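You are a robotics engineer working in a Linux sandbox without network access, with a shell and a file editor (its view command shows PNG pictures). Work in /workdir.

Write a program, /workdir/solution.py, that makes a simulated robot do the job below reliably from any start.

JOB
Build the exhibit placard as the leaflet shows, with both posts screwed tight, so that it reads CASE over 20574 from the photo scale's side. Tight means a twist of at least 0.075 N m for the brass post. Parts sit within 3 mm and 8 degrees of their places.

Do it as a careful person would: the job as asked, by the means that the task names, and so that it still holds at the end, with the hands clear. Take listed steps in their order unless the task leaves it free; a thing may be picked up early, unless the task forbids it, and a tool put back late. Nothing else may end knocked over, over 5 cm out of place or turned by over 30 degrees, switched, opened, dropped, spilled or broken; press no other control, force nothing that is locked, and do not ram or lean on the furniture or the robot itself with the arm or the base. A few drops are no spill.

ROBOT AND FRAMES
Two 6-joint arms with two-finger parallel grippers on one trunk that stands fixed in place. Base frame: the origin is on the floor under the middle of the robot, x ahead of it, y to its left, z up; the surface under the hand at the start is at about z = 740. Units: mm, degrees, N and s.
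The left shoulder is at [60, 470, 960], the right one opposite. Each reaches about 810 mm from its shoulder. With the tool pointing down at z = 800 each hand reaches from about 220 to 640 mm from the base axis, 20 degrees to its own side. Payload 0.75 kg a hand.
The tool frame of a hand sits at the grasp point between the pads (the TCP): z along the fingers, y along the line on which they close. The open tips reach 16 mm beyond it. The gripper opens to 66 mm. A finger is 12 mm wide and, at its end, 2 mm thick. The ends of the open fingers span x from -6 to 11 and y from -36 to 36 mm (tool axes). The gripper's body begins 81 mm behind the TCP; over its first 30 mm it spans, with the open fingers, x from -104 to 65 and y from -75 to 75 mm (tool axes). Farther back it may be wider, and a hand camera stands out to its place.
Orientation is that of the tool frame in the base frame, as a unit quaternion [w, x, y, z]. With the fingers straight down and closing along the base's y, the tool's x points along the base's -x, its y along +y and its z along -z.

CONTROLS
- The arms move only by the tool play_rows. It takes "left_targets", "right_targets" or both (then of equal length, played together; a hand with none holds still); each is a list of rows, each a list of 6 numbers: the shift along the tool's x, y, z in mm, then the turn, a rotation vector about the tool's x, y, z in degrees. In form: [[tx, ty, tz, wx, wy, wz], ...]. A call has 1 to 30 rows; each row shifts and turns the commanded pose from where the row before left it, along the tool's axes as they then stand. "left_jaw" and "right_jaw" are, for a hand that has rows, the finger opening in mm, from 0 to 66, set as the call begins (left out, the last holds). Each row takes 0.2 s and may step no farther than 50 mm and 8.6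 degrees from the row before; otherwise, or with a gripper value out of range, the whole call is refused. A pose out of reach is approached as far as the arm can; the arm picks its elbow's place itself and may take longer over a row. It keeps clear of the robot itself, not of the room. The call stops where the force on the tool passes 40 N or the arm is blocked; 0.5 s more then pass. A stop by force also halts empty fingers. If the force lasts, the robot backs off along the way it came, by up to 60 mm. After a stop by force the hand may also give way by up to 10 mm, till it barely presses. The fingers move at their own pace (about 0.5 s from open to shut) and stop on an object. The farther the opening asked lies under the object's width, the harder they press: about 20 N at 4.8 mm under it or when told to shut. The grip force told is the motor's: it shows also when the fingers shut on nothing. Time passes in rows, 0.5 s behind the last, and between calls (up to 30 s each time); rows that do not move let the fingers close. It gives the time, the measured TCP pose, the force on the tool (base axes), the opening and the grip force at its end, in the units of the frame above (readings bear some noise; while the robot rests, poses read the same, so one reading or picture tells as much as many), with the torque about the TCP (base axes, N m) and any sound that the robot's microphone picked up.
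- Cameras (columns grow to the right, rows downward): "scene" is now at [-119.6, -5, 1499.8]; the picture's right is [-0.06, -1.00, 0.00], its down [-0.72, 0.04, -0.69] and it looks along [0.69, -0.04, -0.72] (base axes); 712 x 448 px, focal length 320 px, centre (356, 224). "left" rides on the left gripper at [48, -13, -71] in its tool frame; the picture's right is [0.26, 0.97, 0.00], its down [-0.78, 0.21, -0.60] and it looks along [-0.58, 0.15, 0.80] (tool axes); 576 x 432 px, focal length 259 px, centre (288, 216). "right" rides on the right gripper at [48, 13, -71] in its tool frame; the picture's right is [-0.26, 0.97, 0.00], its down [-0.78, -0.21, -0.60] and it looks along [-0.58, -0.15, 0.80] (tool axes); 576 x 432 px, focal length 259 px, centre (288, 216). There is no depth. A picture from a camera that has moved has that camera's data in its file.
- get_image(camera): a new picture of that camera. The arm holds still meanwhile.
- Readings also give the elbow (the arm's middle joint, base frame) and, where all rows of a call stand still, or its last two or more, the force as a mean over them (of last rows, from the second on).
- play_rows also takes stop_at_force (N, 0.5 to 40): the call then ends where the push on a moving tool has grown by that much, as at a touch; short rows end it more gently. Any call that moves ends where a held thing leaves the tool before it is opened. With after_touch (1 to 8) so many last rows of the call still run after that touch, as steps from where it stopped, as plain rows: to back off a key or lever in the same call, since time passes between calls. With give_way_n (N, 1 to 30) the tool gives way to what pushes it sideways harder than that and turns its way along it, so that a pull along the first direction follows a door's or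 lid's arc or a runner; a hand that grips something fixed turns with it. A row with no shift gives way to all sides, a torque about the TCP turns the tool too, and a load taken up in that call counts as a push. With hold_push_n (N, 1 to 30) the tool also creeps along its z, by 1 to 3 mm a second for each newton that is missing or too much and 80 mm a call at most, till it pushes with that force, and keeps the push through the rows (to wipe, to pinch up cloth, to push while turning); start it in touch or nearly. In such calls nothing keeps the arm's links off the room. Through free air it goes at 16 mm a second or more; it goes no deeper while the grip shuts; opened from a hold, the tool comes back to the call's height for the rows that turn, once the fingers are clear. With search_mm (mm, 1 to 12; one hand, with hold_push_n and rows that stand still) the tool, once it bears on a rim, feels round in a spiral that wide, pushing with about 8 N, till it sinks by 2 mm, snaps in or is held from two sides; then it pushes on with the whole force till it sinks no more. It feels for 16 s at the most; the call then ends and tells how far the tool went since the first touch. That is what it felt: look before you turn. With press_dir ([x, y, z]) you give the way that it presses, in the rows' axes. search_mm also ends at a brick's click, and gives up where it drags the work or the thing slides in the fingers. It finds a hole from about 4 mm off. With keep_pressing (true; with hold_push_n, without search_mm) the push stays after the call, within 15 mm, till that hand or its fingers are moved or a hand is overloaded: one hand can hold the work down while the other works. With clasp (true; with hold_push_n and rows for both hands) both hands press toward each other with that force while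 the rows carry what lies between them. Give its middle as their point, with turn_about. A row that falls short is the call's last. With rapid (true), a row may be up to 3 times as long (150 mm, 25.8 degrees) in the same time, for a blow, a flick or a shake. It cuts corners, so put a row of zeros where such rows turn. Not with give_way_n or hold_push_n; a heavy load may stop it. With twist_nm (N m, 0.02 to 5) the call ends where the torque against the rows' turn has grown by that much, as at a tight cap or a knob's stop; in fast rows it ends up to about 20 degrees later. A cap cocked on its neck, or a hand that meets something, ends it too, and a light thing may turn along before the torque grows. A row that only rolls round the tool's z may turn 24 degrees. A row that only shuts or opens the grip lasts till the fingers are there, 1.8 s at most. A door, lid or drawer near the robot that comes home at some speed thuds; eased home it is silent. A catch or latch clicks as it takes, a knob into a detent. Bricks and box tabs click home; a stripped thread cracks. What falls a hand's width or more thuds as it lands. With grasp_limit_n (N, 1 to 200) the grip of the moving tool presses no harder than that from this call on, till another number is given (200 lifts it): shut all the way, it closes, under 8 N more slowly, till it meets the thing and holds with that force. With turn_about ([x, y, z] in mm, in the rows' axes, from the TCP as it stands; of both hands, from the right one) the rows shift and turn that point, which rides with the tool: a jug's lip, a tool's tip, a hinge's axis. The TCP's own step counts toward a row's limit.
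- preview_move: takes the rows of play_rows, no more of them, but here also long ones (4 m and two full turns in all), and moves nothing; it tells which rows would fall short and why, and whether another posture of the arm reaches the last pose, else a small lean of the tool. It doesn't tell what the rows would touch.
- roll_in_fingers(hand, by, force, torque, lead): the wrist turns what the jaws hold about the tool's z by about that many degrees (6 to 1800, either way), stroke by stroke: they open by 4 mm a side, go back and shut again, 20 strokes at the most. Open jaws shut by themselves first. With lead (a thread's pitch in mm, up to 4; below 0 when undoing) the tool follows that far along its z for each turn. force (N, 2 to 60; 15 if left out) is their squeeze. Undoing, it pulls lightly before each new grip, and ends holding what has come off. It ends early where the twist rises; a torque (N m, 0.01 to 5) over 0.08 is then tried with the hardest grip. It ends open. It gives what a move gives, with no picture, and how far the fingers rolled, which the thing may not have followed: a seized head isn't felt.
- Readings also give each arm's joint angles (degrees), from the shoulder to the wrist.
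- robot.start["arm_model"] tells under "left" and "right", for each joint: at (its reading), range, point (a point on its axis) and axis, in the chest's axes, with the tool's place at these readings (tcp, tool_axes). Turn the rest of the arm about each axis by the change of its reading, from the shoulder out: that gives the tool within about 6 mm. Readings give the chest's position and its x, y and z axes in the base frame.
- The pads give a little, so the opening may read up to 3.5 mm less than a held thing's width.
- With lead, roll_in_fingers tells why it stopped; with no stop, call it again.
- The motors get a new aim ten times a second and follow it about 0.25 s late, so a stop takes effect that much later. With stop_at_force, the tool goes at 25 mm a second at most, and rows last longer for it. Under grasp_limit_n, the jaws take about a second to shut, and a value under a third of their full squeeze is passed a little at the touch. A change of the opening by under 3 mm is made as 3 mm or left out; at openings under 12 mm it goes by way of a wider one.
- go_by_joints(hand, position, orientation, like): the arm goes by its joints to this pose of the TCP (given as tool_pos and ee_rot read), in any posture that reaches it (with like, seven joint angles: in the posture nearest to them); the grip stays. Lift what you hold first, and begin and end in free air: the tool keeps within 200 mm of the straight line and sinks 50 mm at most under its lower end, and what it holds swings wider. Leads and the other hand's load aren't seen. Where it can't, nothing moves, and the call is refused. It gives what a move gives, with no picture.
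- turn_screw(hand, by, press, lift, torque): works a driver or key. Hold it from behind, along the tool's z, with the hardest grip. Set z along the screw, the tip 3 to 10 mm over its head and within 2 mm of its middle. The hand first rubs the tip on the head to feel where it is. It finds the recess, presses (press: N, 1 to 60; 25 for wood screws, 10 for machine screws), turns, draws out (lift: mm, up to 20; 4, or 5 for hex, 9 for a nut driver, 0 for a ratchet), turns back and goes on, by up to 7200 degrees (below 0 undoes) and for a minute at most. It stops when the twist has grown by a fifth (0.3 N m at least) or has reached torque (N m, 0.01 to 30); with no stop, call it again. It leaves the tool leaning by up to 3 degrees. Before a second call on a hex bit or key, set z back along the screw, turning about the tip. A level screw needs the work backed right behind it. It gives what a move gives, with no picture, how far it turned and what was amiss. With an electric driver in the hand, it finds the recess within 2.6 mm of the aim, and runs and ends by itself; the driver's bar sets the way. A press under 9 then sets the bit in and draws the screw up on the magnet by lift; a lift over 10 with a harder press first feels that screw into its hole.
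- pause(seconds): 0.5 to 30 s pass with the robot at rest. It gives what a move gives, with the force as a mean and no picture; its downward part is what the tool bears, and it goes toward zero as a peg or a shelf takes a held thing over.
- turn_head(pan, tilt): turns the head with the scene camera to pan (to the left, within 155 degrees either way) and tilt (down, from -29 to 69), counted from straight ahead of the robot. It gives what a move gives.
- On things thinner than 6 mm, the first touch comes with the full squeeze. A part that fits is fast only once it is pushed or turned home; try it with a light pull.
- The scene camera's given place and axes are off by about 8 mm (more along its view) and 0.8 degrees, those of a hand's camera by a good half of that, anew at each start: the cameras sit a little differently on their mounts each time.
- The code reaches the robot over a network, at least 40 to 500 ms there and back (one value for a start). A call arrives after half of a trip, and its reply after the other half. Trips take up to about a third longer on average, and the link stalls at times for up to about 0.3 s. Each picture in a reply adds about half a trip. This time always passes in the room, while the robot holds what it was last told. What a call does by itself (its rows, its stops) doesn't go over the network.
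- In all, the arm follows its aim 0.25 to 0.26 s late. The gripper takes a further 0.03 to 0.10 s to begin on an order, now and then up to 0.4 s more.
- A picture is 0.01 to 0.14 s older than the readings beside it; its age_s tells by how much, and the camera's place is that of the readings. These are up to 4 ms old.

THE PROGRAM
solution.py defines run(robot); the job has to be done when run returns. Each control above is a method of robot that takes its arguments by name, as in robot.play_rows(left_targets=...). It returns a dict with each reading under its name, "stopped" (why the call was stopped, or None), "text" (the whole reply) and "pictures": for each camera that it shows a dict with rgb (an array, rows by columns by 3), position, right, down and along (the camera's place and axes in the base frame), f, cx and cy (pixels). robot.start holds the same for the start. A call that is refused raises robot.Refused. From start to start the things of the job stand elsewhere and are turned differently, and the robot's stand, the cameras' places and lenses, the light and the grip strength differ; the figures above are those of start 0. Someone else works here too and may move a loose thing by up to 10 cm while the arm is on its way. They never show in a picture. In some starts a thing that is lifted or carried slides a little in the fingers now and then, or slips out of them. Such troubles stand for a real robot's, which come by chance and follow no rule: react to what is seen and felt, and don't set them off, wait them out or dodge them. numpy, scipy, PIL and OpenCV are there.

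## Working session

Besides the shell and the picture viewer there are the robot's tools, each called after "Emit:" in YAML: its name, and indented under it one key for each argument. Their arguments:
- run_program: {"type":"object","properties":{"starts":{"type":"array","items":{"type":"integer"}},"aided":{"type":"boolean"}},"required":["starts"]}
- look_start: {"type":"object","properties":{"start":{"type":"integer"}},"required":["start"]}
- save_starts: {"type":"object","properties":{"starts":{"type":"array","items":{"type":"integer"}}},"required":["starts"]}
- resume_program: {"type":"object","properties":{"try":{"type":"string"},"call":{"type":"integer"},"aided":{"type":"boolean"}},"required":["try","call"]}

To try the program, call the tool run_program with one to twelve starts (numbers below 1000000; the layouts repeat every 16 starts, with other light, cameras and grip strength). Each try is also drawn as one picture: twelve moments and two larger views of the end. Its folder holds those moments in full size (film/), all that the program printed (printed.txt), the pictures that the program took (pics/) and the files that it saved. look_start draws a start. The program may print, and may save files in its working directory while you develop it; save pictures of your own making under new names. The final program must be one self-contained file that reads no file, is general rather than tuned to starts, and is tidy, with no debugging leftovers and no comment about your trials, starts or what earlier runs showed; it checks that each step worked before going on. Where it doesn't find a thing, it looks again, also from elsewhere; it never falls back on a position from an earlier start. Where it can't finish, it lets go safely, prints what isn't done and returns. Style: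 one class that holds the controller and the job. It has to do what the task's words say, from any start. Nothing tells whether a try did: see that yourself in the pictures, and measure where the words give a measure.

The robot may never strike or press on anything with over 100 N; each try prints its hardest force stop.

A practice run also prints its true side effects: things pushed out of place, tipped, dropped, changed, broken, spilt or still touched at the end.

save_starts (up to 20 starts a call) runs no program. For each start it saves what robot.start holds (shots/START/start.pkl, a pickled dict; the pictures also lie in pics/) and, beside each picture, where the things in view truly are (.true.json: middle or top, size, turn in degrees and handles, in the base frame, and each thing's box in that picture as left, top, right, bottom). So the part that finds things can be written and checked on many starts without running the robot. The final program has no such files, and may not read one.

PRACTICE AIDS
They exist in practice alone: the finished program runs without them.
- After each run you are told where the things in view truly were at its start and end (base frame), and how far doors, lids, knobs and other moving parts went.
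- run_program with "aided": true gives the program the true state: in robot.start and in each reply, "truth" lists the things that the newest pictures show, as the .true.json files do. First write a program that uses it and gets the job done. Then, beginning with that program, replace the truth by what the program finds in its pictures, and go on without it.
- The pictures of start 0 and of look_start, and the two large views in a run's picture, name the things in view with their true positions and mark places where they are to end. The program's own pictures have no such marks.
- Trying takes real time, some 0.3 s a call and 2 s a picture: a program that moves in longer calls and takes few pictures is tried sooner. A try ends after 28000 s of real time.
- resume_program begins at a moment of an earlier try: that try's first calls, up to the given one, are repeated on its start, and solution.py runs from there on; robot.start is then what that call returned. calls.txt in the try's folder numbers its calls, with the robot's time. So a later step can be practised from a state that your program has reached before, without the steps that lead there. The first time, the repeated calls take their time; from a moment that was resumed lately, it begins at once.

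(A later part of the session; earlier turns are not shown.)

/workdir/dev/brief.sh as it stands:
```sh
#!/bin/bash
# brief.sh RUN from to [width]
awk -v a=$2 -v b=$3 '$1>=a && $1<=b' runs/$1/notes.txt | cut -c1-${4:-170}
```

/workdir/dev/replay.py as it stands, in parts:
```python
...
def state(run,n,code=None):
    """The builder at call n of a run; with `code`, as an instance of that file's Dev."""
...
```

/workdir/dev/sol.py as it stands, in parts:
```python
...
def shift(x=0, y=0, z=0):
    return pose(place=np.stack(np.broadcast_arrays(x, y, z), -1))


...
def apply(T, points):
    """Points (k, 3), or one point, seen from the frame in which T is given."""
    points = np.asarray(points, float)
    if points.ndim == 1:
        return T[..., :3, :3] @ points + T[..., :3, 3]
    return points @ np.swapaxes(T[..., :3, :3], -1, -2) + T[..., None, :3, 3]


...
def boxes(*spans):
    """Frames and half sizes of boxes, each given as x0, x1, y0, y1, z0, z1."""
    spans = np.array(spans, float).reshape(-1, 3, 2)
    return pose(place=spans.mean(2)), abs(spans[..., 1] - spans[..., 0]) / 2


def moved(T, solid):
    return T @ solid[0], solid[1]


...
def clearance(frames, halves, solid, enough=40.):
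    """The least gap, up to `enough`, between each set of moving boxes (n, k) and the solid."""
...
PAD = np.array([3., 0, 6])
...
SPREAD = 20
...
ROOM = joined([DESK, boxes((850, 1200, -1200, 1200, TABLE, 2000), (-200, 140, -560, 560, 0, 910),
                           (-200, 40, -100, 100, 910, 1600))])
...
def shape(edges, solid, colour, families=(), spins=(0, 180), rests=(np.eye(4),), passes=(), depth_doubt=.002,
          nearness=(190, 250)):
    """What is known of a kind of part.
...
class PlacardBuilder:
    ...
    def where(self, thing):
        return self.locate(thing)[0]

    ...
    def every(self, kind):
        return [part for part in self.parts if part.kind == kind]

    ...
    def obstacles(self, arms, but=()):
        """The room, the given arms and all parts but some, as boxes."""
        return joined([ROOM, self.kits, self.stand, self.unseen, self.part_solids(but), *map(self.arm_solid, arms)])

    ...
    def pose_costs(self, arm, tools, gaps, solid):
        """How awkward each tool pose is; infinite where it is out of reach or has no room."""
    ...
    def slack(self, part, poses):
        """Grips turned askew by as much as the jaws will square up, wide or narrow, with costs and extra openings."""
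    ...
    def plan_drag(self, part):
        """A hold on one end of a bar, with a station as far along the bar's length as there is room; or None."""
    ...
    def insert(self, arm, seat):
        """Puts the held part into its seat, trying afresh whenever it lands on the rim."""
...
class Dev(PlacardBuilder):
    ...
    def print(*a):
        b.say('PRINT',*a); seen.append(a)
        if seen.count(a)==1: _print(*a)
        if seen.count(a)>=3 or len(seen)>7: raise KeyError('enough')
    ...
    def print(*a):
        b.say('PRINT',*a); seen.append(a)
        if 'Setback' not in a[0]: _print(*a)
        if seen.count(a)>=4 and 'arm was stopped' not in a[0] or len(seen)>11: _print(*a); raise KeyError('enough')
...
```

Emit:
run_program:
  starts: [49,51,53,55,56,59,60,91,92,93,94,95]
  aided: true

```text
start 49: the program ran to its end; ended at 1542 s after 709 calls; force stops 0; side effects: none; picture: runs/027_start49/film.png
truly, at the start (base frame, mm): placard base middle [474.0, 52.0, 754.0], turned -87.0 degrees; number tile middle [308.0, 534.0, 765.0], turned -62.0 degrees; number tile middle [304.0, 402.0, 765.0], turned -69.0 degrees; number tile middle [604.0, 355.0, 765.0], turned 58.0 degrees; number tile middle [307.0, 465.0, 765.0], turned -175.0 degrees; number tile middle [632.0, 12.0, 765.0], turned -100.0 degrees; letter tile middle [613.0, 213.0, 765.0], turned 16.0 degrees; letter tile middle [310.0, 305.0, 765.0], turned 106.0 degrees; letter tile middle [617.0, 273.0, 765.0], turned 8.0 degrees; letter tile middle [290.0, 261.0, 765.0], turned -5.0 degrees; letter rail middle [322.0, 23.0, 749.0], turned -95.0 degrees; title bar middle [565.0, 70.0, 758.0], turned -90.0 degrees; photo scale middle [424.0, -232.0, 748.0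], turned -81.0 degrees; brass post middle [634.0, -183.0, 812.0], turned -92.0 degrees; brass post middle [632.0, -243.0, 812.0], turned -92.0 degrees; tile block middle [450.0, 365.0, 748.0], turned -90.0 degrees
truly, at the end (base frame, mm): placard base middle [477.0, 52.0, 754.0], turned -85.0 degrees; number tile middle [490.0, 150.0, 777.0], turned -85.0 degrees; number tile middle [494.0, 101.0, 777.0], turned -85.0 degrees; number tile middle [498.0, 53.0, 777.0], turned -85.0 degrees; number tile middle [502.0, 5.0, 777.0], turned -85.0 degrees; number tile middle [506.0, -43.0, 777.0], turned -85.0 degrees; letter tile middle [613.0, 213.0, 765.0], turned 16.0 degrees; letter tile middle [310.0, 305.0, 765.0], turned 106.0 degrees; letter tile middle [617.0, 273.0, 765.0], turned 8.0 degrees; letter tile middle [290.0, 261.0, 765.0], turned -5.0 degrees; letter rail middle [397.0, 35.0, 749.0], turned -89.0 degrees; title bar middle [265.0, -29.0, 758.0], turned 88.0 degrees; photo scale middle [424.0, -232.0, 748.0], turned -81.0 degrees; brass post middle [486.0, 191.0, 822.0], turned 22.0 degrees; brass post middle [508.0, -84.0, 822.0], turned -98.0 degrees; powder jar middle [365.0, -505.0, 763.0], turned -90.0 degrees
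Setback: no grip on the rail can be reached.
                                                                            ^^^^^^^^^^^^^^^^^^^^^^^^
KeyError: 'enough'

start 51: the program ran to its end; ended at 2065 s after 1021 calls; force stops 0; side effects: none; picture: runs/027_start51/film.png
truly, at the start (base frame, mm): placard base middle [439.0, -28.0, 754.0], turned -89.0 degrees; number tile middle [305.0, 178.0, 765.0], turned -119.0 degrees; number tile middle [397.0, 407.0, 765.0], turned -119.0 degrees; number tile middle [636.0, -131.0, 765.0], turned -71.0 degrees; number tile middle [671.0, 202.0, 765.0], turned 141.0 degrees; number tile middle [633.0, 85.0, 765.0], turned 160.0 degrees; letter tile middle [534.0, -103.0, 765.0], turned 107.0 degrees; letter tile middle [318.0, 333.0, 765.0], turned -24.0 degrees; letter tile middle [589.0, 288.0, 765.0], turned 141.0 degrees; letter tile middle [579.0, 211.0, 765.0], turned 158.0 degrees; letter rail middle [310.0, -50.0, 749.0], turned -104.0 degrees; title bar middle [581.0, -40.0, 758.0], turned 89.0 degrees; photo scale middle [462.0, -386.0, 748.0], turned 109.0 degrees; brass post middle [602.0, -285.0, 812.0], turned -64.0 degrees; brass post middle [628.0, -339.0, 812.0], turned -64.0 degrees; tile block middle [450.0, 265.0, 748.0], turned -90.0 degrees
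truly, at the end (base frame, mm): placard base middle [438.0, -28.0, 754.0], turned -90.0 degrees; number tile middle [458.0, 68.0, 777.0], turned -89.0 degrees; number tile middle [458.0, 20.0, 777.0], turned -89.0 degrees; number tile middle [458.0, -28.0, 777.0], turned -90.0 degrees; number tile middle [458.0, -75.0, 777.0], turned -90.0 degrees; number tile middle [459.0, -124.0, 777.0], turned -90.0 degrees; letter tile middle [458.0, 45.0, 837.0], turned -90.0 degrees; letter tile middle [458.0, -3.0, 837.0], turned -90.0 degrees; letter tile middle [459.0, -50.0, 837.0], turned -90.0 degrees; letter tile middle [459.0, -98.0, 837.0], turned -90.0 degrees; letter rail middle [458.0, -27.0, 815.0], turned -90.0 degrees; title bar middle [459.0, -27.0, 884.0], turned 90.0 degrees; photo scale middle [408.0, -28.0, 772.0], turned 90.0 degrees; brass post middle [457.0, 110.0, 822.0], turned 47.0 degrees; brass post middle [459.0, -166.0, 822.0], turned -67.0 degrees; powder jar middle [365.0, -605.0, 763.0], turned -90.0 degrees
truly, parts that move: brown mailer right inner wall turns from 90 (shut) to 0 (open) degrees: -0 at the start, -0 to -0 on the way, -0 at the end
The placard is built.

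start 53: the program ran to its end; ended at 2093 s after 1022 calls; force stops 0; side effects: ep tile a on the floor; picture: runs/027_start53/film.png
truly, at the start (base frame, mm): placard base middle [454.0, 48.0, 754.0], turned -90.0 degrees; number tile middle [339.0, 449.0, 765.0], turned 61.0 degrees; number tile middle [490.0, 530.0, 765.0], turned 154.0 degrees; number tile middle [284.0, 183.0, 765.0], turned 143.0 degrees; number tile middle [644.0, 331.0, 765.0], turned 100.0 degrees; number tile middle [589.0, 293.0, 765.0], turned -53.0 degrees; letter tile middle [735.0, 340.0, 765.0], turned 66.0 degrees; letter tile middle [330.0, 334.0, 765.0], turned 60.0 degrees; letter tile middle [409.0, 522.0, 765.0], turned 164.0 degrees; letter tile middle [374.0, 163.0, 765.0], turned -89.0 degrees; letter rail middle [340.0, 70.0, 749.0], turned -90.0 degrees; title bar middle [569.0, 62.0, 758.0], turned -100.0 degrees; photo scale middle [314.0, -245.0, 748.0], turned -96.0 degrees; brass post middle [587.0, -166.0, 812.0], turned -74.0 degrees; brass post middle [604.0, -224.0, 812.0], turned -74.0 degrees; tile block middle [450.0, 365.0, 748.0], turned -90.0 degrees
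truly, at the end (base frame, mm): placard base middle [454.0, 48.0, 754.0], turned -91.0 degrees; number tile middle [474.0, 144.0, 777.0], turned -90.0 degrees; number tile middle [474.0, 95.0, 777.0], turned -90.0 degrees; number tile middle [473.0, 47.0, 777.0], turned -90.0 degrees; number tile middle [473.0, 1.0, 777.0], turned -91.0 degrees; number tile middle [473.0, -49.0, 777.0], turned -91.0 degrees; letter tile middle [475.0, 119.0, 837.0], turned -91.0 degrees; letter tile middle [475.0, 23.0, 837.0], turned -91.0 degrees; letter tile middle [474.0, -25.0, 837.0], turned -90.0 degrees; letter rail middle [474.0, 47.0, 815.0], turned -90.0 degrees; title bar middle [569.0, 62.0, 758.0], turned -100.0 degrees; photo scale middle [314.0, -245.0, 748.0], turned -96.0 degrees; brass post middle [475.0, 186.0, 822.0], turned 27.0 degrees; brass post middle [472.0, -90.0, 822.0], turned -80.0 degrees; powder brush middle [545.0, -538.0, 813.0], turned -90.0 degrees; post block middle [595.0, -197.0, 758.0], turned -73.0 degrees
Setback: the letter can't be found.
                                                                            ^^^^^^^^^^^^^^^^^^^^^^^^
KeyError: 'enough'

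start 55: the program ran to its end; ended at 1926 s after 997 calls; force stops 0; side effects: none; picture: runs/027_start55/film.png
truly, at the start (base frame, mm): placard base middle [448.0, -9.0, 754.0], turned -94.0 degrees; number tile middle [298.0, 254.0, 765.0], turned -172.0 degrees; number tile middle [596.0, 232.0, 765.0], turned 149.0 degrees; number tile middle [629.0, 370.0, 765.0], turned -73.0 degrees; number tile middle [300.0, 351.0, 765.0], turned -132.0 degrees; number tile middle [618.0, 148.0, 765.0], turned 159.0 degrees; letter tile middle [499.0, 416.0, 765.0], turned 36.0 degrees; letter tile middle [572.0, 293.0, 765.0], turned -49.0 degrees; letter tile middle [297.0, 192.0, 765.0], turned 167.0 degrees; letter tile middle [628.0, 65.0, 765.0], turned 83.0 degrees; letter rail middle [292.0, -18.0, 749.0], turned -99.0 degrees; title bar middle [559.0, -10.0, 758.0], turned -91.0 degrees; photo scale middle [323.0, -325.0, 748.0], turned 120.0 degrees; brass post middle [445.0, -335.0, 812.0], turned -57.0 degrees; brass post middle [478.0, -385.0, 812.0], turned -57.0 degrees; tile block middle [450.0, 265.0, 748.0], turned -90.0 degrees
truly, at the end (base frame, mm): placard base middle [447.0, -9.0, 754.0], turned -94.0 degrees; number tile middle [474.0, 86.0, 777.0], turned -94.0 degrees; number tile middle [471.0, 37.0, 777.0], turned -94.0 degrees; number tile middle [468.0, -11.0, 777.0], turned -94.0 degrees; number tile middle [465.0, -58.0, 777.0], turned -94.0 degrees; number tile middle [461.0, -106.0, 777.0], turned -94.0 degrees; letter tile middle [474.0, 61.0, 837.0], turned -94.0 degrees; letter tile middle [470.0, 13.0, 837.0], turned -94.0 degrees; letter tile middle [466.0, -35.0, 837.0], turned -94.0 degrees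; letter tile middle [462.0, -81.0, 837.0], turned -94.0 degrees; letter rail middle [468.0, -10.0, 815.0], turned -94.0 degrees; title bar middle [468.0, -10.0, 884.0], turned -94.0 degrees; photo scale middle [418.0, -6.0, 772.0], turned 86.0 degrees; brass post middle [477.0, 127.0, 822.0], turned -145.0 degrees; brass post middle [458.0, -148.0, 822.0], turned -68.0 degrees; powder jar middle [365.0, -605.0, 763.0], turned -90.0 degrees
The placard is built.

start 56: the program ran to its end; ended at 3168 s after 1669 calls; force stops 0; side effects: ep head is still touched; picture: runs/027_start56/film.png
truly, at the start (base frame, mm): placard base middle [418.0, 63.0, 754.0], turned -81.0 degrees; number tile middle [318.0, 456.0, 765.0], turned 128.0 degrees; number tile middle [563.0, 141.0, 765.0], turned -23.0 degrees; number tile middle [591.0, 332.0, 765.0], turned -155.0 degrees; number tile middle [291.0, 268.0, 765.0], turned -101.0 degrees; number tile middle [320.0, 330.0, 765.0], turned -92.0 degrees; letter tile middle [671.0, 406.0, 765.0], turned 177.0 degrees; letter tile middle [580.0, 387.0, 765.0], turned -139.0 degrees; letter tile middle [497.0, 501.0, 765.0], turned 24.0 degrees; letter tile middle [613.0, 216.0, 765.0], turned -177.0 degrees; letter rail middle [290.0, -44.0, 749.0], turned -92.0 degrees; title bar middle [613.0, -69.0, 758.0], turned -88.0 degrees; photo scale middle [401.0, -314.0, 748.0], turned -84.0 degrees; brass post middle [502.0, -220.0, 812.0], turned -100.0 degrees; brass post middle [492.0, -280.0, 812.0], turned -100.0 degrees; tile block middle [450.0, 365.0, 748.0], turned -90.0 degrees
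truly, at the end (base frame, mm): placard base middle [418.0, 62.0, 754.0], turned -82.0 degrees; number tile middle [423.0, 161.0, 777.0], turned -82.0 degrees; number tile middle [431.0, 113.0, 777.0], turned -81.0 degrees; number tile middle [439.0, 65.0, 777.0], turned -81.0 degrees; number tile middle [446.0, 17.0, 777.0], turned -82.0 degrees; number tile middle [451.0, -29.0, 777.0], turned -82.0 degrees; letter tile middle [428.0, 136.0, 837.0], turned -82.0 degrees; letter tile middle [436.0, 88.0, 837.0], turned -82.0 degrees; letter tile middle [443.0, 41.0, 837.0], turned -81.0 degrees; letter tile middle [449.0, -7.0, 837.0], turned -81.0 degrees; letter rail middle [439.0, 65.0, 815.0], turned -82.0 degrees; title bar middle [437.0, 65.0, 924.0], turned 99.0 degrees; photo scale middle [401.0, -314.0, 748.0], turned -84.0 degrees; brass post middle [418.0, 202.0, 822.0], turned -101.0 degrees; brass post middle [458.0, -71.0, 822.0], turned -131.0 degrees; leaflet middle [781.0, 64.0, 873.0], turned -82.0 degrees
Setback: the title doesn't go into its place.
                                                                            ^^^^^^^^^^^^^^^^^^^^^^^^
KeyError: 'enough'

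start 59: the program ran to its end; ended at 2077 s after 899 calls; force stops 0; side effects: none; picture: runs/027_start59/film.png
truly, at the start (base frame, mm): placard base middle [436.0, 19.0, 754.0], turned -92.0 degrees; number tile middle [575.0, 259.0, 765.0], turned 129.0 degrees; number tile middle [690.0, 399.0, 765.0], turned -74.0 degrees; number tile middle [616.0, 69.0, 765.0], turned -38.0 degrees; number tile middle [471.0, 498.0, 765.0], turned -39.0 degrees; number tile middle [329.0, 222.0, 765.0], turned 38.0 degrees; letter tile middle [715.0, 279.0, 765.0], turned 124.0 degrees; letter tile middle [288.0, 171.0, 765.0], turned -134.0 degrees; letter tile middle [641.0, 142.0, 765.0], turned -120.0 degrees; letter tile middle [318.0, 287.0, 765.0], turned -73.0 degrees; letter rail middle [340.0, 20.0, 749.0], turned -90.0 degrees; title bar middle [556.0, 33.0, 758.0], turned 84.0 degrees; photo scale middle [417.0, -314.0, 748.0], turned 51.0 degrees; brass post middle [547.0, -232.0, 812.0], turned -78.0 degrees; brass post middle [559.0, -291.0, 812.0], turned -78.0 degrees; tile block middle [450.0, 315.0, 748.0], turned -90.0 degrees
truly, at the end (base frame, mm): placard base middle [433.0, 19.0, 754.0], turned -93.0 degrees; number tile middle [459.0, 113.0, 777.0], turned -93.0 degrees; number tile middle [455.0, 66.0, 777.0], turned -93.0 degrees; number tile middle [453.0, 17.0, 777.0], turned -93.0 degrees; number tile middle [450.0, -31.0, 777.0], turned -93.0 degrees; number tile middle [447.0, -79.0, 777.0], turned -94.0 degrees; letter tile middle [458.0, 89.0, 837.0], turned -93.0 degrees; letter tile middle [454.0, 41.0, 837.0], turned -93.0 degrees; letter tile middle [451.0, -7.0, 837.0], turned -94.0 degrees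; letter tile middle [448.0, -55.0, 837.0], turned -93.0 degrees; letter rail middle [453.0, 17.0, 815.0], turned -94.0 degrees; title bar middle [586.0, 55.0, 751.0], turned 79.0 degrees; photo scale middle [417.0, -314.0, 748.0], turned 51.0 degrees; brass post middle [461.0, 155.0, 822.0], turned -3.0 degrees; brass post middle [444.0, -120.0, 822.0], turned -5.0 degrees; leaflet middle [795.0, -46.0, 873.0], turned -85.0 degrees
Setback: no grip on the title can be reached.
                                                                            ^^^^^^^^^^^^^^^^^^^^^^^^
KeyError: 'enough'

start 60: the program ran to its end; ended at 3303 s after 1611 calls; force stops 0; side effects: ep head is still touched; picture: runs/027_start60/film.png
truly, at the start (base frame, mm): placard base middle [438.0, -41.0, 754.0], turned -89.0 degrees; number tile middle [584.0, 237.0, 765.0], turned -61.0 degrees; number tile middle [433.0, 466.0, 765.0], turned -14.0 degrees; number tile middle [334.0, 225.0, 765.0], turned -42.0 degrees; number tile middle [279.0, 98.0, 765.0], turned -164.0 degrees; number tile middle [327.0, 310.0, 765.0], turned 175.0 degrees; letter tile middle [530.0, 395.0, 765.0], turned -72.0 degrees; letter tile middle [274.0, 285.0, 765.0], turned -80.0 degrees; letter tile middle [327.0, 350.0, 765.0], turned -16.0 degrees; letter tile middle [449.0, 417.0, 765.0], turned -157.0 degrees; letter rail middle [340.0, -34.0, 749.0], turned -89.0 degrees; title bar middle [559.0, -68.0, 758.0], turned -82.0 degrees; photo scale middle [323.0, -328.0, 748.0], turned -65.0 degrees; brass post middle [454.0, -303.0, 812.0], turned -91.0 degrees; brass post middle [453.0, -363.0, 812.0], turned -91.0 degrees; tile block middle [450.0, 265.0, 748.0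], turned -90.0 degrees
truly, at the end (base frame, mm): placard base middle [437.0, -40.0, 754.0], turned -89.0 degrees; number tile middle [455.0, 57.0, 777.0], turned -89.0 degrees; number tile middle [456.0, 9.0, 777.0], turned -88.0 degrees; number tile middle [457.0, -40.0, 777.0], turned -89.0 degrees; number tile middle [459.0, -87.0, 777.0], turned -89.0 degrees; number tile middle [460.0, -135.0, 777.0], turned -89.0 degrees; letter tile middle [456.0, 33.0, 837.0], turned -88.0 degrees; letter tile middle [457.0, -15.0, 837.0], turned -89.0 degrees; letter tile middle [459.0, -63.0, 837.0], turned -88.0 degrees; letter tile middle [460.0, -112.0, 837.0], turned -89.0 degrees; letter rail middle [458.0, -39.0, 815.0], turned -89.0 degrees; title bar middle [457.0, -38.0, 923.0], turned -88.0 degrees; photo scale middle [323.0, -328.0, 748.0], turned -65.0 degrees; brass post middle [454.0, 99.0, 822.0], turned -171.0 degrees; brass post middle [460.0, -177.0, 822.0], turned -88.0 degrees; leaflet middle [779.0, -47.0, 873.0], turned -102.0 degrees
Setback: the title doesn't go into its place.
                                                                            ^^^^^^^^^^^^^^^^^^^^^^^^
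KeyError: 'enough'

start 91: the program ran to its end; ended at 926 s after 345 calls; force stops 0; side effects: none; picture: runs/027_start91/film.png
truly, at the start (base frame, mm): placard base middle [436.0, 20.0, 754.0], turned -92.0 degrees; number tile middle [575.0, 259.0, 765.0], turned 129.0 degrees; number tile middle [690.0, 400.0, 765.0], turned -74.0 degrees; number tile middle [616.0, 70.0, 765.0], turned -38.0 degrees; number tile middle [471.0, 498.0, 765.0], turned -39.0 degrees; number tile middle [329.0, 222.0, 765.0], turned 38.0 degrees; letter tile middle [715.0, 279.0, 765.0], turned 124.0 degrees; letter tile middle [288.0, 171.0, 765.0], turned -134.0 degrees; letter tile middle [641.0, 142.0, 765.0], turned -120.0 degrees; letter tile middle [318.0, 288.0, 765.0], turned -73.0 degrees; letter rail middle [340.0, 20.0, 749.0], turned -90.0 degrees; title bar middle [556.0, 33.0, 758.0], turned 84.0 degrees; photo scale middle [417.0, -314.0, 748.0], turned 51.0 degrees; brass post middle [547.0, -232.0, 812.0], turned -78.0 degrees; brass post middle [559.0, -290.0, 812.0], turned -78.0 degrees; tile block middle [450.0, 315.0, 748.0], turned -90.0 degrees
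truly, at the end (base frame, mm): placard base middle [436.0, 19.0, 754.0], turned -92.0 degrees; number tile middle [575.0, 259.0, 765.0], turned 129.0 degrees; number tile middle [690.0, 400.0, 765.0], turned -74.0 degrees; number tile middle [622.0, 69.0, 765.0], turned -38.0 degrees; number tile middle [471.0, 498.0, 765.0], turned -39.0 degrees; number tile middle [329.0, 222.0, 765.0], turned 38.0 degrees; letter tile middle [715.0, 279.0, 765.0], turned 124.0 degrees; letter tile middle [288.0, 171.0, 765.0], turned -134.0 degrees; letter tile middle [641.0, 142.0, 765.0], turned -120.0 degrees; letter tile middle [318.0, 288.0, 765.0], turned -73.0 degrees; letter rail middle [340.0, 20.0, 749.0], turned -90.0 degrees; title bar middle [579.0, 30.0, 758.0], turned 80.0 degrees; photo scale middle [417.0, -314.0, 748.0], turned 51.0 degrees; brass post middle [553.0, 48.0, 773.0], turned -168.0 degrees; brass post middle [451.0, -119.0, 822.0], turned -92.0 degrees; leaflet middle [795.0, -45.0, 873.0], turned -85.0 degrees
Setback: the post is not where it was.
                                                                            ^^^^^^^^^^^^^^^^^^^^^^^^
KeyError: 'enough'

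start 92: the program ran to its end; ended at 2089 s after 1049 calls; force stops 0; side effects: none; picture: runs/027_start92/film.png
truly, at the start (base frame, mm): placard base middle [438.0, -41.0, 754.0], turned -89.0 degrees; number tile middle [584.0, 237.0, 765.0], turned -61.0 degrees; number tile middle [433.0, 466.0, 765.0], turned -14.0 degrees; number tile middle [334.0, 225.0, 765.0], turned -42.0 degrees; number tile middle [279.0, 98.0, 765.0], turned -164.0 degrees; number tile middle [327.0, 310.0, 765.0], turned 175.0 degrees; letter tile middle [530.0, 395.0, 765.0], turned -72.0 degrees; letter tile middle [274.0, 285.0, 765.0], turned -80.0 degrees; letter tile middle [327.0, 350.0, 765.0], turned -16.0 degrees; letter tile middle [449.0, 417.0, 765.0], turned -157.0 degrees; letter rail middle [340.0, -34.0, 749.0], turned -89.0 degrees; title bar middle [559.0, -68.0, 758.0], turned -82.0 degrees; photo scale middle [323.0, -328.0, 748.0], turned -65.0 degrees; brass post middle [454.0, -303.0, 812.0], turned -91.0 degrees; brass post middle [453.0, -363.0, 812.0], turned -91.0 degrees; tile block middle [450.0, 265.0, 748.0], turned -90.0 degrees
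truly, at the end (base frame, mm): placard base middle [433.0, -42.0, 754.0], turned -87.0 degrees; number tile middle [448.0, 55.0, 777.0], turned -87.0 degrees; number tile middle [451.0, 7.0, 777.0], turned -88.0 degrees; number tile middle [453.0, -41.0, 777.0], turned -87.0 degrees; number tile middle [456.0, -89.0, 777.0], turned -88.0 degrees; number tile middle [459.0, -137.0, 777.0], turned -87.0 degrees; letter tile middle [451.0, 31.0, 837.0], turned -87.0 degrees; letter tile middle [453.0, -17.0, 837.0], turned -86.0 degrees; letter tile middle [456.0, -64.0, 837.0], turned -87.0 degrees; letter tile middle [458.0, -112.0, 837.0], turned -87.0 degrees; letter rail middle [454.0, -41.0, 815.0], turned -87.0 degrees; title bar middle [452.0, -41.0, 884.0], turned -87.0 degrees; photo scale middle [403.0, -43.0, 772.0], turned -87.0 degrees; brass post middle [446.0, 97.0, 822.0], turned -129.0 degrees; brass post middle [460.0, -179.0, 822.0], turned -84.0 degrees; powder jar middle [365.0, -605.0, 763.0], turned -90.0 degrees
The placard is built.

start 93: the program ran to its end; ended at 1985 s after 1015 calls; force stops 0; side effects: none; picture: runs/027_start93/film.png
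truly, at the start (base frame, mm): placard base middle [432.0, -36.0, 754.0], turned -87.0 degrees; number tile middle [493.0, 415.0, 765.0], turned -131.0 degrees; number tile middle [279.0, -41.0, 765.0], turned -93.0 degrees; number tile middle [587.0, 154.0, 765.0], turned -148.0 degrees; number tile middle [657.0, 250.0, 765.0], turned 18.0 degrees; number tile middle [331.0, 354.0, 765.0], turned -5.0 degrees; letter tile middle [639.0, 368.0, 765.0], turned 82.0 degrees; letter tile middle [286.0, 196.0, 765.0], turned 114.0 degrees; letter tile middle [285.0, 272.0, 765.0], turned -59.0 degrees; letter tile middle [645.0, 178.0, 765.0], turned -118.0 degrees; letter rail middle [340.0, -30.0, 749.0], turned -90.0 degrees; title bar middle [585.0, -59.0, 758.0], turned -94.0 degrees; photo scale middle [328.0, -306.0, 748.0], turned -126.0 degrees; brass post middle [557.0, -271.0, 812.0], turned -98.0 degrees; brass post middle [549.0, -330.0, 812.0], turned -98.0 degrees; tile block middle [450.0, 265.0, 748.0], turned -90.0 degrees
truly, at the end (base frame, mm): placard base middle [431.0, -36.0, 754.0], turned -87.0 degrees; number tile middle [446.0, 62.0, 777.0], turned -87.0 degrees; number tile middle [448.0, 13.0, 777.0], turned -87.0 degrees; number tile middle [451.0, -34.0, 777.0], turned -86.0 degrees; number tile middle [454.0, -83.0, 777.0], turned -86.0 degrees; number tile middle [457.0, -130.0, 777.0], turned -87.0 degrees; letter tile middle [448.0, 37.0, 837.0], turned -86.0 degrees; letter tile middle [450.0, -10.0, 837.0], turned -87.0 degrees; letter tile middle [453.0, -58.0, 837.0], turned -87.0 degrees; letter tile middle [457.0, -105.0, 837.0], turned -87.0 degrees; letter rail middle [452.0, -34.0, 815.0], turned -87.0 degrees;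 title bar middle [451.0, -34.0, 884.0], turned -86.0 degrees; photo scale middle [401.0, -38.0, 772.0], turned -87.0 degrees; brass post middle [442.0, 103.0, 822.0], turned -161.0 degrees; brass post middle [459.0, -172.0, 822.0], turned 68.0 degrees; powder jar middle [365.0, -605.0, 763.0], turned -90.0 degrees
The placard is built.

start 94: the program ran to its end; ended at 2587 s after 1122 calls; force stops 0; side effects: none; picture: runs/027_start94/film.png
truly, at the start (base frame, mm): placard base middle [429.0, -71.0, 754.0], turned -91.0 degrees; number tile middle [592.0, 212.0, 765.0], turned -111.0 degrees; number tile middle [476.0, 355.0, 765.0], turned -27.0 degrees; number tile middle [605.0, 57.0, 765.0], turned -10.0 degrees; number tile middle [235.0, 223.0, 765.0], turned -163.0 degrees; number tile middle [611.0, -94.0, 765.0], turned 104.0 degrees; letter tile middle [244.0, 264.0, 765.0], turned 0.0 degrees; letter tile middle [573.0, 263.0, 765.0], turned -179.0 degrees; letter tile middle [395.0, 344.0, 765.0], turned -99.0 degrees; letter tile middle [510.0, 185.0, 765.0], turned -16.0 degrees; letter rail middle [261.0, -108.0, 749.0], turned -76.0 degrees; title bar middle [521.0, -77.0, 758.0], turned -88.0 degrees; photo scale middle [339.0, -406.0, 748.0], turned 89.0 degrees; brass post middle [477.0, -328.0, 812.0], turned -87.0 degrees; brass post middle [480.0, -388.0, 812.0], turned -87.0 degrees; tile block middle [400.0, 215.0, 748.0], turned -90.0 degrees
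truly, at the end (base frame, mm): placard base middle [429.0, -71.0, 754.0], turned -91.0 degrees; number tile middle [452.0, 25.0, 777.0], turned -91.0 degrees; number tile middle [451.0, -22.0, 777.0], turned -91.0 degrees; number tile middle [449.0, -71.0, 777.0], turned -91.0 degrees; number tile middle [449.0, -118.0, 777.0], turned -91.0 degrees; number tile middle [448.0, -166.0, 777.0], turned -91.0 degrees; letter tile middle [452.0, 2.0, 837.0], turned -91.0 degrees; letter tile middle [450.0, -46.0, 837.0], turned -91.0 degrees; letter tile middle [449.0, -94.0, 837.0], turned -91.0 degrees; letter tile middle [449.0, -141.0, 837.0], turned -91.0 degrees; letter rail middle [450.0, -70.0, 815.0], turned -91.0 degrees; title bar middle [450.0, -70.0, 884.0], turned 89.0 degrees; photo scale middle [401.0, -71.0, 772.0], turned 88.0 degrees; brass post middle [452.0, 67.0, 822.0], turned -160.0 degrees; brass post middle [447.0, -209.0, 822.0], turned -67.0 degrees; swab carton middle [345.0, 590.0, 750.0], turned -6.0 degrees
The placard is built.

start 95: the program ran to its end; ended at 2062 s after 1047 calls; force stops 0; side effects: none; picture: runs/027_start95/film.png
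truly, at the start (base frame, mm): placard base middle [459.0, -105.0, 754.0], turned -95.0 degrees; number tile middle [529.0, 93.0, 765.0], turned 23.0 degrees; number tile middle [330.0, 250.0, 765.0], turned -163.0 degrees; number tile middle [473.0, 359.0, 765.0], turned -118.0 degrees; number tile middle [294.0, 157.0, 765.0], turned -121.0 degrees; number tile middle [512.0, 157.0, 772.0], turned -90.0 degrees; letter tile middle [376.0, 418.0, 765.0], turned 74.0 degrees; letter tile middle [263.0, 230.0, 765.0], turned 88.0 degrees; letter tile middle [683.0, 209.0, 765.0], turned -167.0 degrees; letter tile middle [571.0, 337.0, 765.0], turned -7.0 degrees; letter rail middle [339.0, -91.0, 749.0], turned -84.0 degrees; title bar middle [582.0, -96.0, 758.0], turned 91.0 degrees; photo scale middle [377.0, -441.0, 748.0], turned -3.0 degrees; brass post middle [527.0, -317.0, 812.0], turned -102.0 degrees; brass post middle [515.0, -375.0, 812.0], turned -102.0 degrees; tile block middle [450.0, 215.0, 748.0], turned -90.0 degrees
truly, at the end (base frame, mm): placard base middle [463.0, -109.0, 754.0], turned -97.0 degrees; number tile middle [494.0, -16.0, 777.0], turned -97.0 degrees; number tile middle [488.0, -63.0, 777.0], turned -97.0 degrees; number tile middle [483.0, -111.0, 777.0], turned -97.0 degrees; number tile middle [477.0, -159.0, 777.0], turned -97.0 degrees; number tile middle [471.0, -207.0, 777.0], turned -97.0 degrees; letter tile middle [492.0, -39.0, 837.0], turned -97.0 degrees; letter tile middle [486.0, -87.0, 837.0], turned -97.0 degrees; letter tile middle [479.0, -135.0, 837.0], turned -96.0 degrees; letter tile middle [474.0, -182.0, 837.0], turned -97.0 degrees; letter rail middle [483.0, -111.0, 815.0], turned -97.0 degrees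; title bar middle [580.0, -91.0, 751.0], turned 73.0 degrees; photo scale middle [377.0, -441.0, 748.0], turned -3.0 degrees; brass post middle [499.0, 25.0, 822.0], turned 175.0 degrees; brass post middle [466.0, -249.0, 822.0], turned 129.0 degrees; leaflet middle [749.0, -80.0, 873.0], turned -94.0 degrees
Setback: no grip on the title can be reached.
                                                                            ^^^^^^^^^^^^^^^^^^^^^^^^
KeyError: 'enough'
```

```bash
cd /workdir && for s in 49 56 60 59 95 91 53; do echo "== $s"; grep -E "DROP|PRINT|FOUND|>> drag" runs/027_start$s/notes.txt | cut -c1-150 | head -22; done
```

```text
== 49
0 DROPS {(np.str_('number'), 4): 22, (np.str_('rail'), 0): 18, (np.str_('letter'), 3): 25}
263 PRINT Setback: no free way for the right arm.
403 PRINT Setback: the number is not where it was.
576 DROP number 12 [481. 300. 986.]
578 PRINT Setback: the left arm was stopped on its way.
589 FOUND number True [504. 567. 746.] -164 90 truth [502.0, 571.0, 746.0] -164.0 90
648 DROP rail 1 [426.  40. 906.]
650 PRINT Setback: the left arm was stopped on its way.
664 FOUND rail True [396.  31. 749.] 91 0 truth [397.0, 35.0, 749.0] -89.0 0
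664 PRINT Setback: no grip on the rail can be reached.
680 FOUND rail True [396.  31. 749.] 91 0 truth [397.0, 35.0, 749.0] -89.0 0
680 PRINT Setback: no grip on the rail can be reached.
694 FOUND rail True [396.  31. 749.] 91 0 truth [397.0, 35.0, 749.0] -89.0 0
694 PRINT Setback: no grip on the rail can be reached.
709 FOUND rail True [396.  31. 749.] 91 0 truth [397.0, 35.0, 749.0] -89.0 0
709 PRINT Setback: no grip on the rail can be reached.
== 56
0 DROPS {(np.str_('number'), 4): 25, (np.str_('title'), 0): 10, (np.str_('rail'), 0): 11}
663 DROP number 12 [492. 120. 874.]
665 PRINT Setback: the left arm was stopped on its way.
678 FOUND number True [491. 126. 765.] -106 0 truth [486.0, 129.0, 765.0] -106.0 0
721 DROP rail 1 [292. -46. 807.]
723 PRINT Setback: the rail has slipped out.
738 FOUND rail True [292. -45. 749.] -93 0 truth [289.0, -42.0, 749.0] -93.0 0
926 PRINT Setback: the title is not where it was.
938 FOUND rail True [443.  63. 815.] -82 1 truth [439.0, 65.0, 815.0] -82.0 0
945 DROP title 2 [645. -68. 758.]
954 PRINT Setback: the title is not where it was.
967 FOUND title True [657. -69. 758.] 89 0 truth [657.0, -63.0, 758.0] -90.0 0
989 PRINT Setback: the right arm was stopped on its way.
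1001 FOUND title True [ 617. -169.  758.] -83 180 truth [619.0, -162.0, 758.0] -83.0 0
1188 PRINT Setback: the title doesn't go into its place.
1193 FOUND title True [ 309. -521. 1005.] 179 47 truth [313.0, -519.0, 1006.0] 180.0 133
1353 PRINT Setback: the title doesn't go into its place.
1358 FOUND title True [ 297.  520. 1019.] -0 11 truth [290.0, 521.0, 1019.0] 0.0 170
1497 PRINT Setback: the title doesn't go into its place.
1504 FOUND title True [ 297.  520. 1014.] 0 14 truth [290.0, 521.0, 1014.0] 1.0 166
1669 PRINT Setback: the title doesn't go into its place.
== 60
0 DROPS {(np.str_('letter'), 1): 20, (np.str_('title'), 0): 11, (np.str_('rail'), 0): 16}
544 DROP rail 1 [388. -33. 895.]
546 PRINT Setback: the right arm was stopped on its way.
562 FOUND rail True [310. -34. 749.] 90 180 truth [310.0, -39.0, 749.0] -91.0 180
695 DROP letter 9 [398. 138. 914.]
697 PRINT Setback: the left arm was stopped on its way.
711 FOUND letter True [372. 563. 746.] 161 90 truth [376.0, 556.0, 746.0] -19.0 90
840 PRINT Setback: the tile was misread.
853 FOUND letter True [534. 416. 765.] -125 180 truth [538.0, 407.0, 765.0] -126.0 180
932 DROP title 2 [555. -64. 816.]
934 PRINT Setback: the right arm was stopped on its way.
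945 FOUND title True [561. -63. 758.] -85 180 truth [557.0, -69.0, 758.0] -85.0 0
1123 PRINT Setback: the title doesn't go into its place.
1128 FOUND title True [ 295. -520. 1019.] 180 24 truth [291.0, -524.0, 1019.0] 179.0 156
1287 PRINT Setback: the title doesn't go into its place.
1292 FOUND title True [ 295. -520. 1014.] -0 18 truth [290.0, -525.0, 1014.0] -1.0 162
1439 PRINT Setback: the title doesn't go into its place.
1445 FOUND title True [ 296. -518. 1018.] -1 22 truth [291.0, -523.0, 1018.0] -1.0 158
1611 PRINT Setback: the title doesn't go into its place.
== 59
0 DROPS {(np.str_('post'), 1): 20, (np.str_('letter'), 3): 10, (np.str_('title'), 0): 12}
195 DROP post 6 [ 448. -119.  856.]
197 PRINT Setback: the right arm was stopped on its way.
202 FOUND post True [ 293. -520. 1016.] 116 31 truth [295.0, -520.0, 1015.0] -63.0 30
604 PRINT Setback: the left arm was stopped on its way.
616 FOUND post True [ 442. -120.  822.] -94 0 truth [444.0, -120.0, 822.0] -5.0 0
627 PRINT Setback: the left arm was stopped on its way.
656 FOUND post True [ 443. -120.  822.] -94 0 truth [444.0, -120.0, 822.0] -5.0 0
741 DROP letter 10 [304. -55. 825.]
743 PRINT Setback: the letter has slipped out.
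754 FOUND letter True [296. -98. 746.] 177 90 truth [299.0, -98.0, 746.0] 177.0 90
812 DROP title 2 [550.  34. 835.]
814 PRINT Setback: the left arm was stopped on its way.
829 FOUND title True [593.  32. 751.] 78 90 truth [594.0, 33.0, 751.0] 79.0 90
843 PRINT Setback: the title is not where it was.
856 FOUND title True [586.  54. 751.] -102 90 truth [586.0, 55.0, 751.0] 79.0 90
856 PRINT Setback: no grip on the title can be reached.
870 FOUND title True [585.  54. 751.] -102 90 truth [586.0, 55.0, 751.0] 79.0 90
870 PRINT Setback: no grip on the title can be reached.
883 FOUND title True [585.  54. 751.] -102 90 truth [586.0, 55.0, 751.0] 79.0 90
883 PRINT Setback: no grip on the title can be reached.
899 FOUND title True [585.  54. 751.] -102 90 truth [586.0, 55.0, 751.0] 79.0 90
== 95
0 DROPS {(np.str_('number'), 0): 21, (np.str_('title'), 0): 19, (np.str_('scale'), 0): 11}
452 DROP number 12 [398.  76. 886.]
454 PRINT Setback: the left arm was stopped on its way.
465 FOUND number True [425.  93. 746.] -6 90 truth [416.0, 96.0, 746.0] -6.0 90
998 DROP title 2 [556. -96. 914.]
1000 PRINT Setback: the right arm was stopped on its way.
1012 FOUND title True [586. -95. 751.] 73 90 truth [580.0, -91.0, 751.0] 73.0 90
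1012 PRINT Setback: no grip on the title can be reached.
1024 FOUND title True [586. -95. 751.] 73 90 truth [580.0, -91.0, 751.0] 73.0 90
1024 PRINT Setback: no grip on the title can be reached.
1035 FOUND title True [586. -95. 751.] 73 90 truth [580.0, -91.0, 751.0] 73.0 90
1035 PRINT Setback: no grip on the title can be reached.
1047 FOUND title True [586. -95. 751.] 73 90 truth [580.0, -91.0, 751.0] 73.0 90
1047 PRINT Setback: no grip on the title can be reached.
== 91
0 DROPS {(np.str_('scale'), 0): 23, (np.str_('post'), 0): 23, (np.str_('rail'), 0): 12}
70 DROP post 6 [530.  11. 885.]
72 PRINT Setback: the right arm was stopped on its way.
100 FOUND post True [592.  33. 768.] 79 68 truth [553.0, 48.0, 773.0] -168.0 63
226 PRINT Setback: the post is not where it was.
265 FOUND post True [605.  44. 778.] 119 43 truth [553.0, 48.0, 773.0] -168.0 63
267 PRINT Setback: the post is not where it was.
305 FOUND post True [512.  53. 786.] 129 14 truth [553.0, 48.0, 773.0] -168.0 63
308 PRINT Setback: the post is not where it was.
342 FOUND post True [519.  37. 776.] 144 9 truth [553.0, 48.0, 773.0] -168.0 63
345 PRINT Setback: the post is not where it was.
== 53
0 DROPS {(np.str_('letter'), 2): 11, (np.str_('title'), 0): 8, (np.str_('number'), 2): 19}
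406 DROP number 15 [621. 280. 876.]
408 PRINT Setback: the left arm was stopped on its way.
421 FOUND number True [628. 422. 746.] 108 90 truth [626.0, 412.0, 746.0] -72.0 90
528 PRINT Setback: the tile was misread.
539 FOUND number True [274. -95. 765.] 130 180 truth [268.0, -101.0, 765.0] 130.0 180
541 PRINT Setback: the number is not where it was.
553 FOUND number True [274. -95. 765.] 130 180 truth [268.0, -101.0, 765.0] 130.0 180
733 DROP letter 9 [333. 341. 824.]
735 PRINT Setback: the letter has slipped out.
748 FOUND letter True [351. 322. 755.] -100 109 truth [349.0, 315.0, 755.0] 80.0 71
831 PRINT Setback: the left arm was stopped on its way.
871 FOUND letter False [296. 167. 816.] 150 176 truth [475.0, 119.0, 837.0] -91.0 0
871 PRINT Setback: the letter can't be found.
922 FOUND letter False [296. 167. 816.] 150 176 truth [475.0, 119.0, 837.0] -91.0 0
922 PRINT Setback: the letter can't be found.
973 FOUND letter False [296. 167. 816.] 150 176 truth [475.0, 119.0, 837.0] -91.0 0
973 PRINT Setback: the letter can't be found.
1022 FOUND letter False [296. 167. 816.] 150 176 truth [475.0, 119.0, 837.0] -91.0 0
1022 PRINT Setback: the letter can't be found.
```

```bash
cd /workdir && dev/brief.sh 027_start60 934 946 | grep -E "title|>>" | cut -c1-160; dev/brief.sh 027_start56 985 1002 | grep -E "title|>>|<" | cut -c1-200; python3 dev/show.py 027_start60 938-945 3 0.9
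```

```text
934 >> recover t=2212
934 >> survey t=2212
937    track s title 2 True  0.88 n196 s8 [ -1.4 -10.4  -1.6   0.4  -0.5   1.8]
937 ADOPT s title 2 True [570. -64. 740.] -87 0  [0.59 0.54] share 0.88
939    track r title 2 True  0.95 n228 s3 [ 0.8  1.4 -0.7  0.5  0.1  0.2]
941    track r title 2 True  0.77 n294 s3 [-1.6  0.8 -0.7 -0.2 -0.1  0.4] 0.77 n295 s0 [-1.6  0.9 -0.5 -0.2 -0.1  0.4]
943    track r title 2 True  0.86 n298 s3 [-0.6  1.1  0.6  0.3  0.  -0.1] 0.86 n297 s1 [-0.6  1.2  0.4  0.4  0.  -0.1]
945    track r title 2 True  0.79 n309 s2 [-1.5  0.4 -0.6 -0.2 -0.2  0.2] 0.79 n307 s0 [-1.7  0.5 -0.4 -0.2 -0.1  0.2]
945 FOUND title True [561. -63. 758.] -85 180 truth [557.0, -69.0, 758.0] -85.0 0
945 >> put ('title', 2) t=2253
945 PLAN title 2 right w 22 pad [ 0.  0. 11.] lean 148 off 6 take 3.8 give inf station [422. -55. 944.] -146 135
945 >> pick title 2
987    track r title 2 False  0.45 n55 s1 [ 0.4  0.3  0.1 -0.  -0.8  0.2] 0.46 n56 s1 [ 0.9  0.3  0.2 -0.  -0.8  0.2]
989    <play_rows> stopped in row 7 (right hand): the held thing left the tool; the commanded pose is now the measured one
989 >> recover t=2136
989 >> survey t=2136
992    track s title 2 True  1.00 n339 s1 [ 2.7  1.  -0.8  0.7  0.2  0.4]
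992 ADOPT s title 2 True [ 620. -166.  740.] -83 0  [0.89 0.78] share 1.00
994    track r title 2 False  0.85 n296 s1 [-2.1 -3.7 -0.4  0.1  0.1 -0.3]
994    track r title 2 True  0.96 n337 s2 [ 0.4  1.6 -1.2  1.1  0.6  0.5]
994 ADOPT r title 2 True [ 616. -167.  740.] -83 0  [0.94 0.75 0.89] share 0.96
996    track r title 2 True  0.97 n341 s1 [ 0.5  1.5 -0.7 -0.   0.2 -0.1]
999    track r title 2 True  0.88 n150 s2 [ 0.8 -1.  -1.3 -0.3 -0.3 -0. ] 0.95 n157 s4 [11.1 -1.1 -1.7 -0.2 -0.4  0. ]
1001    track r title 2 True  0.73 n261 s1 [-0.1 -0.7 -0.8  0.2  0.   0.1] 0.75 n271 s1 [-4.5 -0.8 -0.8  0.2 -0.   0.1]
1001 FOUND title True [ 617. -169.  758.] -83 180 truth [619.0, -162.0, 758.0] -83.0 0
1001 >> put ('title', 2) t=2172
1001 PLAN title 2 right w 22 pad [30.  0. 11.] lean 164 off 6 take 6.0 give inf station [333. -70. 878.] -88 135
1001 >> pick title 2
[939, 941, 943, 945]
```

View /workdir/v/a.png

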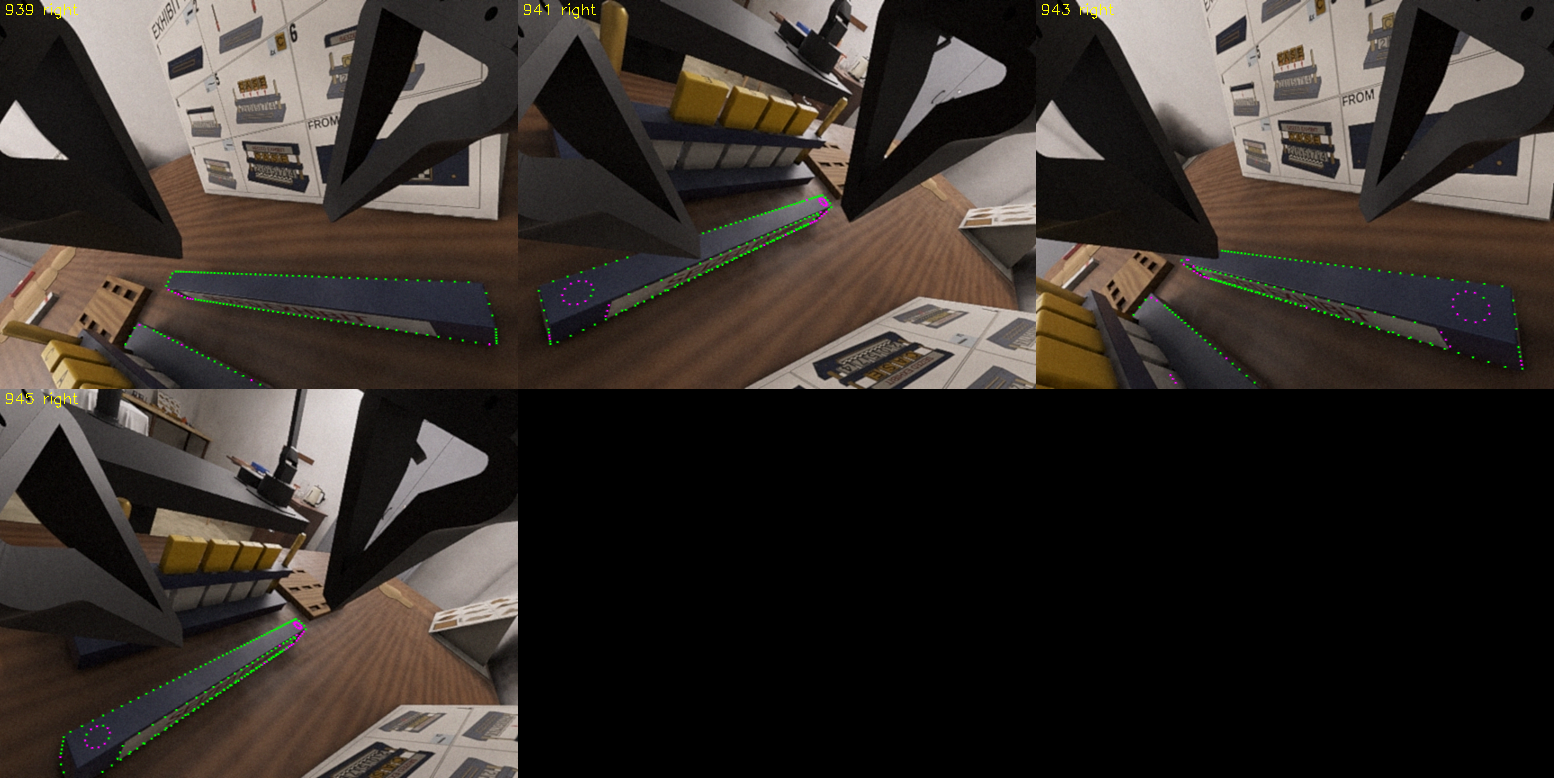

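```bash
cd /workdir && (python3 dev/replay.py 027_start49 664 >/dev/null 2>&1; python3 dev/replay.py 027_start95 1012 > /dev/null 2>&1) & cd /workdir; python3 dev/replay.py 027_start59 856 >/dev/null 2>&1; wait; cat > /tmp/ng.py <<'EOF'
import sys; sys.path.insert(0,'/workdir/dev')
import replay,numpy as np
run,n,kind=sys.argv[1],int(sys.argv[2]),sys.argv[3]
m,b=replay.state(run,n); globals().update({k:v for k,v in m.__dict__.items() if not k.startswith('__')})
b.unseen=boxes(); part=b.every(kind)[0]; T=b.where(part); poses,widths,_=part.shape.grips
print(T.round(2)); now=b.obstacles([],[part])
print('drag',b.plan_drag(part))
for name,around in (('now',now),('room',ROOM)):
  for arm,end in itertools.product(b.arms.values(),(-1,1)):
    places=shift(*np.outer(end*T[:2,0],np.arange(0,161,20)))@T
    frames,halves=moved(shift(z=4)@places[:,None],part.shape.solid)
    free=clearance(frames,halves,around,2.)
    ends=shift(end*(halves[0,0]-35)-apply(poses,PAD)[:,0])@poses
    ap,askew,extra=b.slack(part,ends)
    c=[b.pose_costs(arm,place@ap@shift(z=-back),widths+SPREAD+extra,around) for place,back in ((T,55),(T,0),(places[-1],0))]
    print(name,arm.hand,end,free.round(),[float(x.min().round(1)) for x in c],np.max(c,0).min().round(1))
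EOF
python3 /tmp/ng.py 027_start49 664 rail; python3 /tmp/ng.py 027_start59 856 title; python3 /tmp/ng.py 027_start95 1012 title
```

```text
[[ -0.02  -1.    -0.   395.68]
 [  1.    -0.02   0.    30.81]
 [ -0.    -0.     1.   739.99]
 [  0.     0.     0.     1.  ]]
drag None
now left -1 [  2.  -3. -12. -12. -12. -12. -12. -12. -12.] [0.2, inf, inf] inf
now left 1 [  2.   2.   2.   2.   2. -12. -12. -12. -12.] [0.0, inf, inf] inf
now right -1 [  2.  -3. -12. -12. -12. -12. -12. -12. -12.] [0.0, 1.4, inf] inf
now right 1 [  2.   2.   2.   2.   2. -12. -12. -12. -12.] [0.6, inf, inf] inf
room left -1 [2. 2. 2. 2. 2. 2. 2. 2. 2.] [0.2, 1.7, inf] inf
room left 1 [2. 2. 2. 2. 2. 2. 2. 2. 2.] [0.0, 0.7, 0.7] 0.7
room right -1 [2. 2. 2. 2. 2. 2. 2. 2. 2.] [0.0, 0.7, 0.7] 0.7
room right 1 [2. 2. 2. 2. 2. 2. 2. 2. 2.] [0.6, inf, inf] inf
[[ -0.2    0.     0.98 568.47]
 [ -0.98   0.    -0.2   57.61]
 [ -0.    -1.     0.   750.96]
 [  0.     0.     0.     1.  ]]
drag None
now left -1 [2. 2. 2. 2. 2. 2. 2. 2. 2.] [0.2, inf, inf] inf
now left 1 [  2.   2.   2.   2.   2.   2.  -8. -26. -26.] [inf, inf, inf] inf
now right -1 [2. 2. 2. 2. 2. 2. 2. 2. 2.] [inf, inf, inf] inf
now right 1 [  2.   2.   2.   2.   2.   2.  -8. -26. -26.] [0.2, 2.1, inf] inf
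room left -1 [2. 2. 2. 2. 2. 2. 2. 2. 2.] [0.2, inf, inf] inf
room left 1 [2. 2. 2. 2. 2. 2. 2. 2. 2.] [inf, inf, inf] inf
room right -1 [2. 2. 2. 2. 2. 2. 2. 2. 2.] [inf, inf, inf] inf
room right 1 [2. 2. 2. 2. 2. 2. 2. 2. 2.] [0.2, 2.1, 0.7] 2.1
[[  0.29  -0.     0.96 568.51]
 [  0.96  -0.    -0.29 -89.67]
 [  0.     1.     0.   750.82]
 [  0.     0.     0.     1.  ]]
drag None
now left -1 [  2.   2.   2.  -5. -25. -26. -26. -26. -26.] [inf, inf, inf] inf
now left 1 [2. 2. 2. 2. 2. 2. 2. 2. 2.] [inf, inf, inf] inf
now right -1 [  2.   2.   2.  -5. -25. -26. -26. -26. -26.] [0.0, inf, inf] inf
now right 1 [2. 2. 2. 2. 2. 2. 2. 2. 2.] [3.3, inf, inf] inf
room left -1 [2. 2. 2. 2. 2. 2. 2. 2. 2.] [inf, inf, inf] inf
room left 1 [2. 2. 2. 2. 2. 2. 2. 2. 2.] [inf, inf, inf] inf
room right -1 [2. 2. 2. 2. 2. 2. 2. 2. 2.] [0.0, 0.8, 0.8] 0.8
room right 1 [2. 2. 2. 2. 2. 2. 2. 2. 2.] [1.6, inf, inf] inf
```

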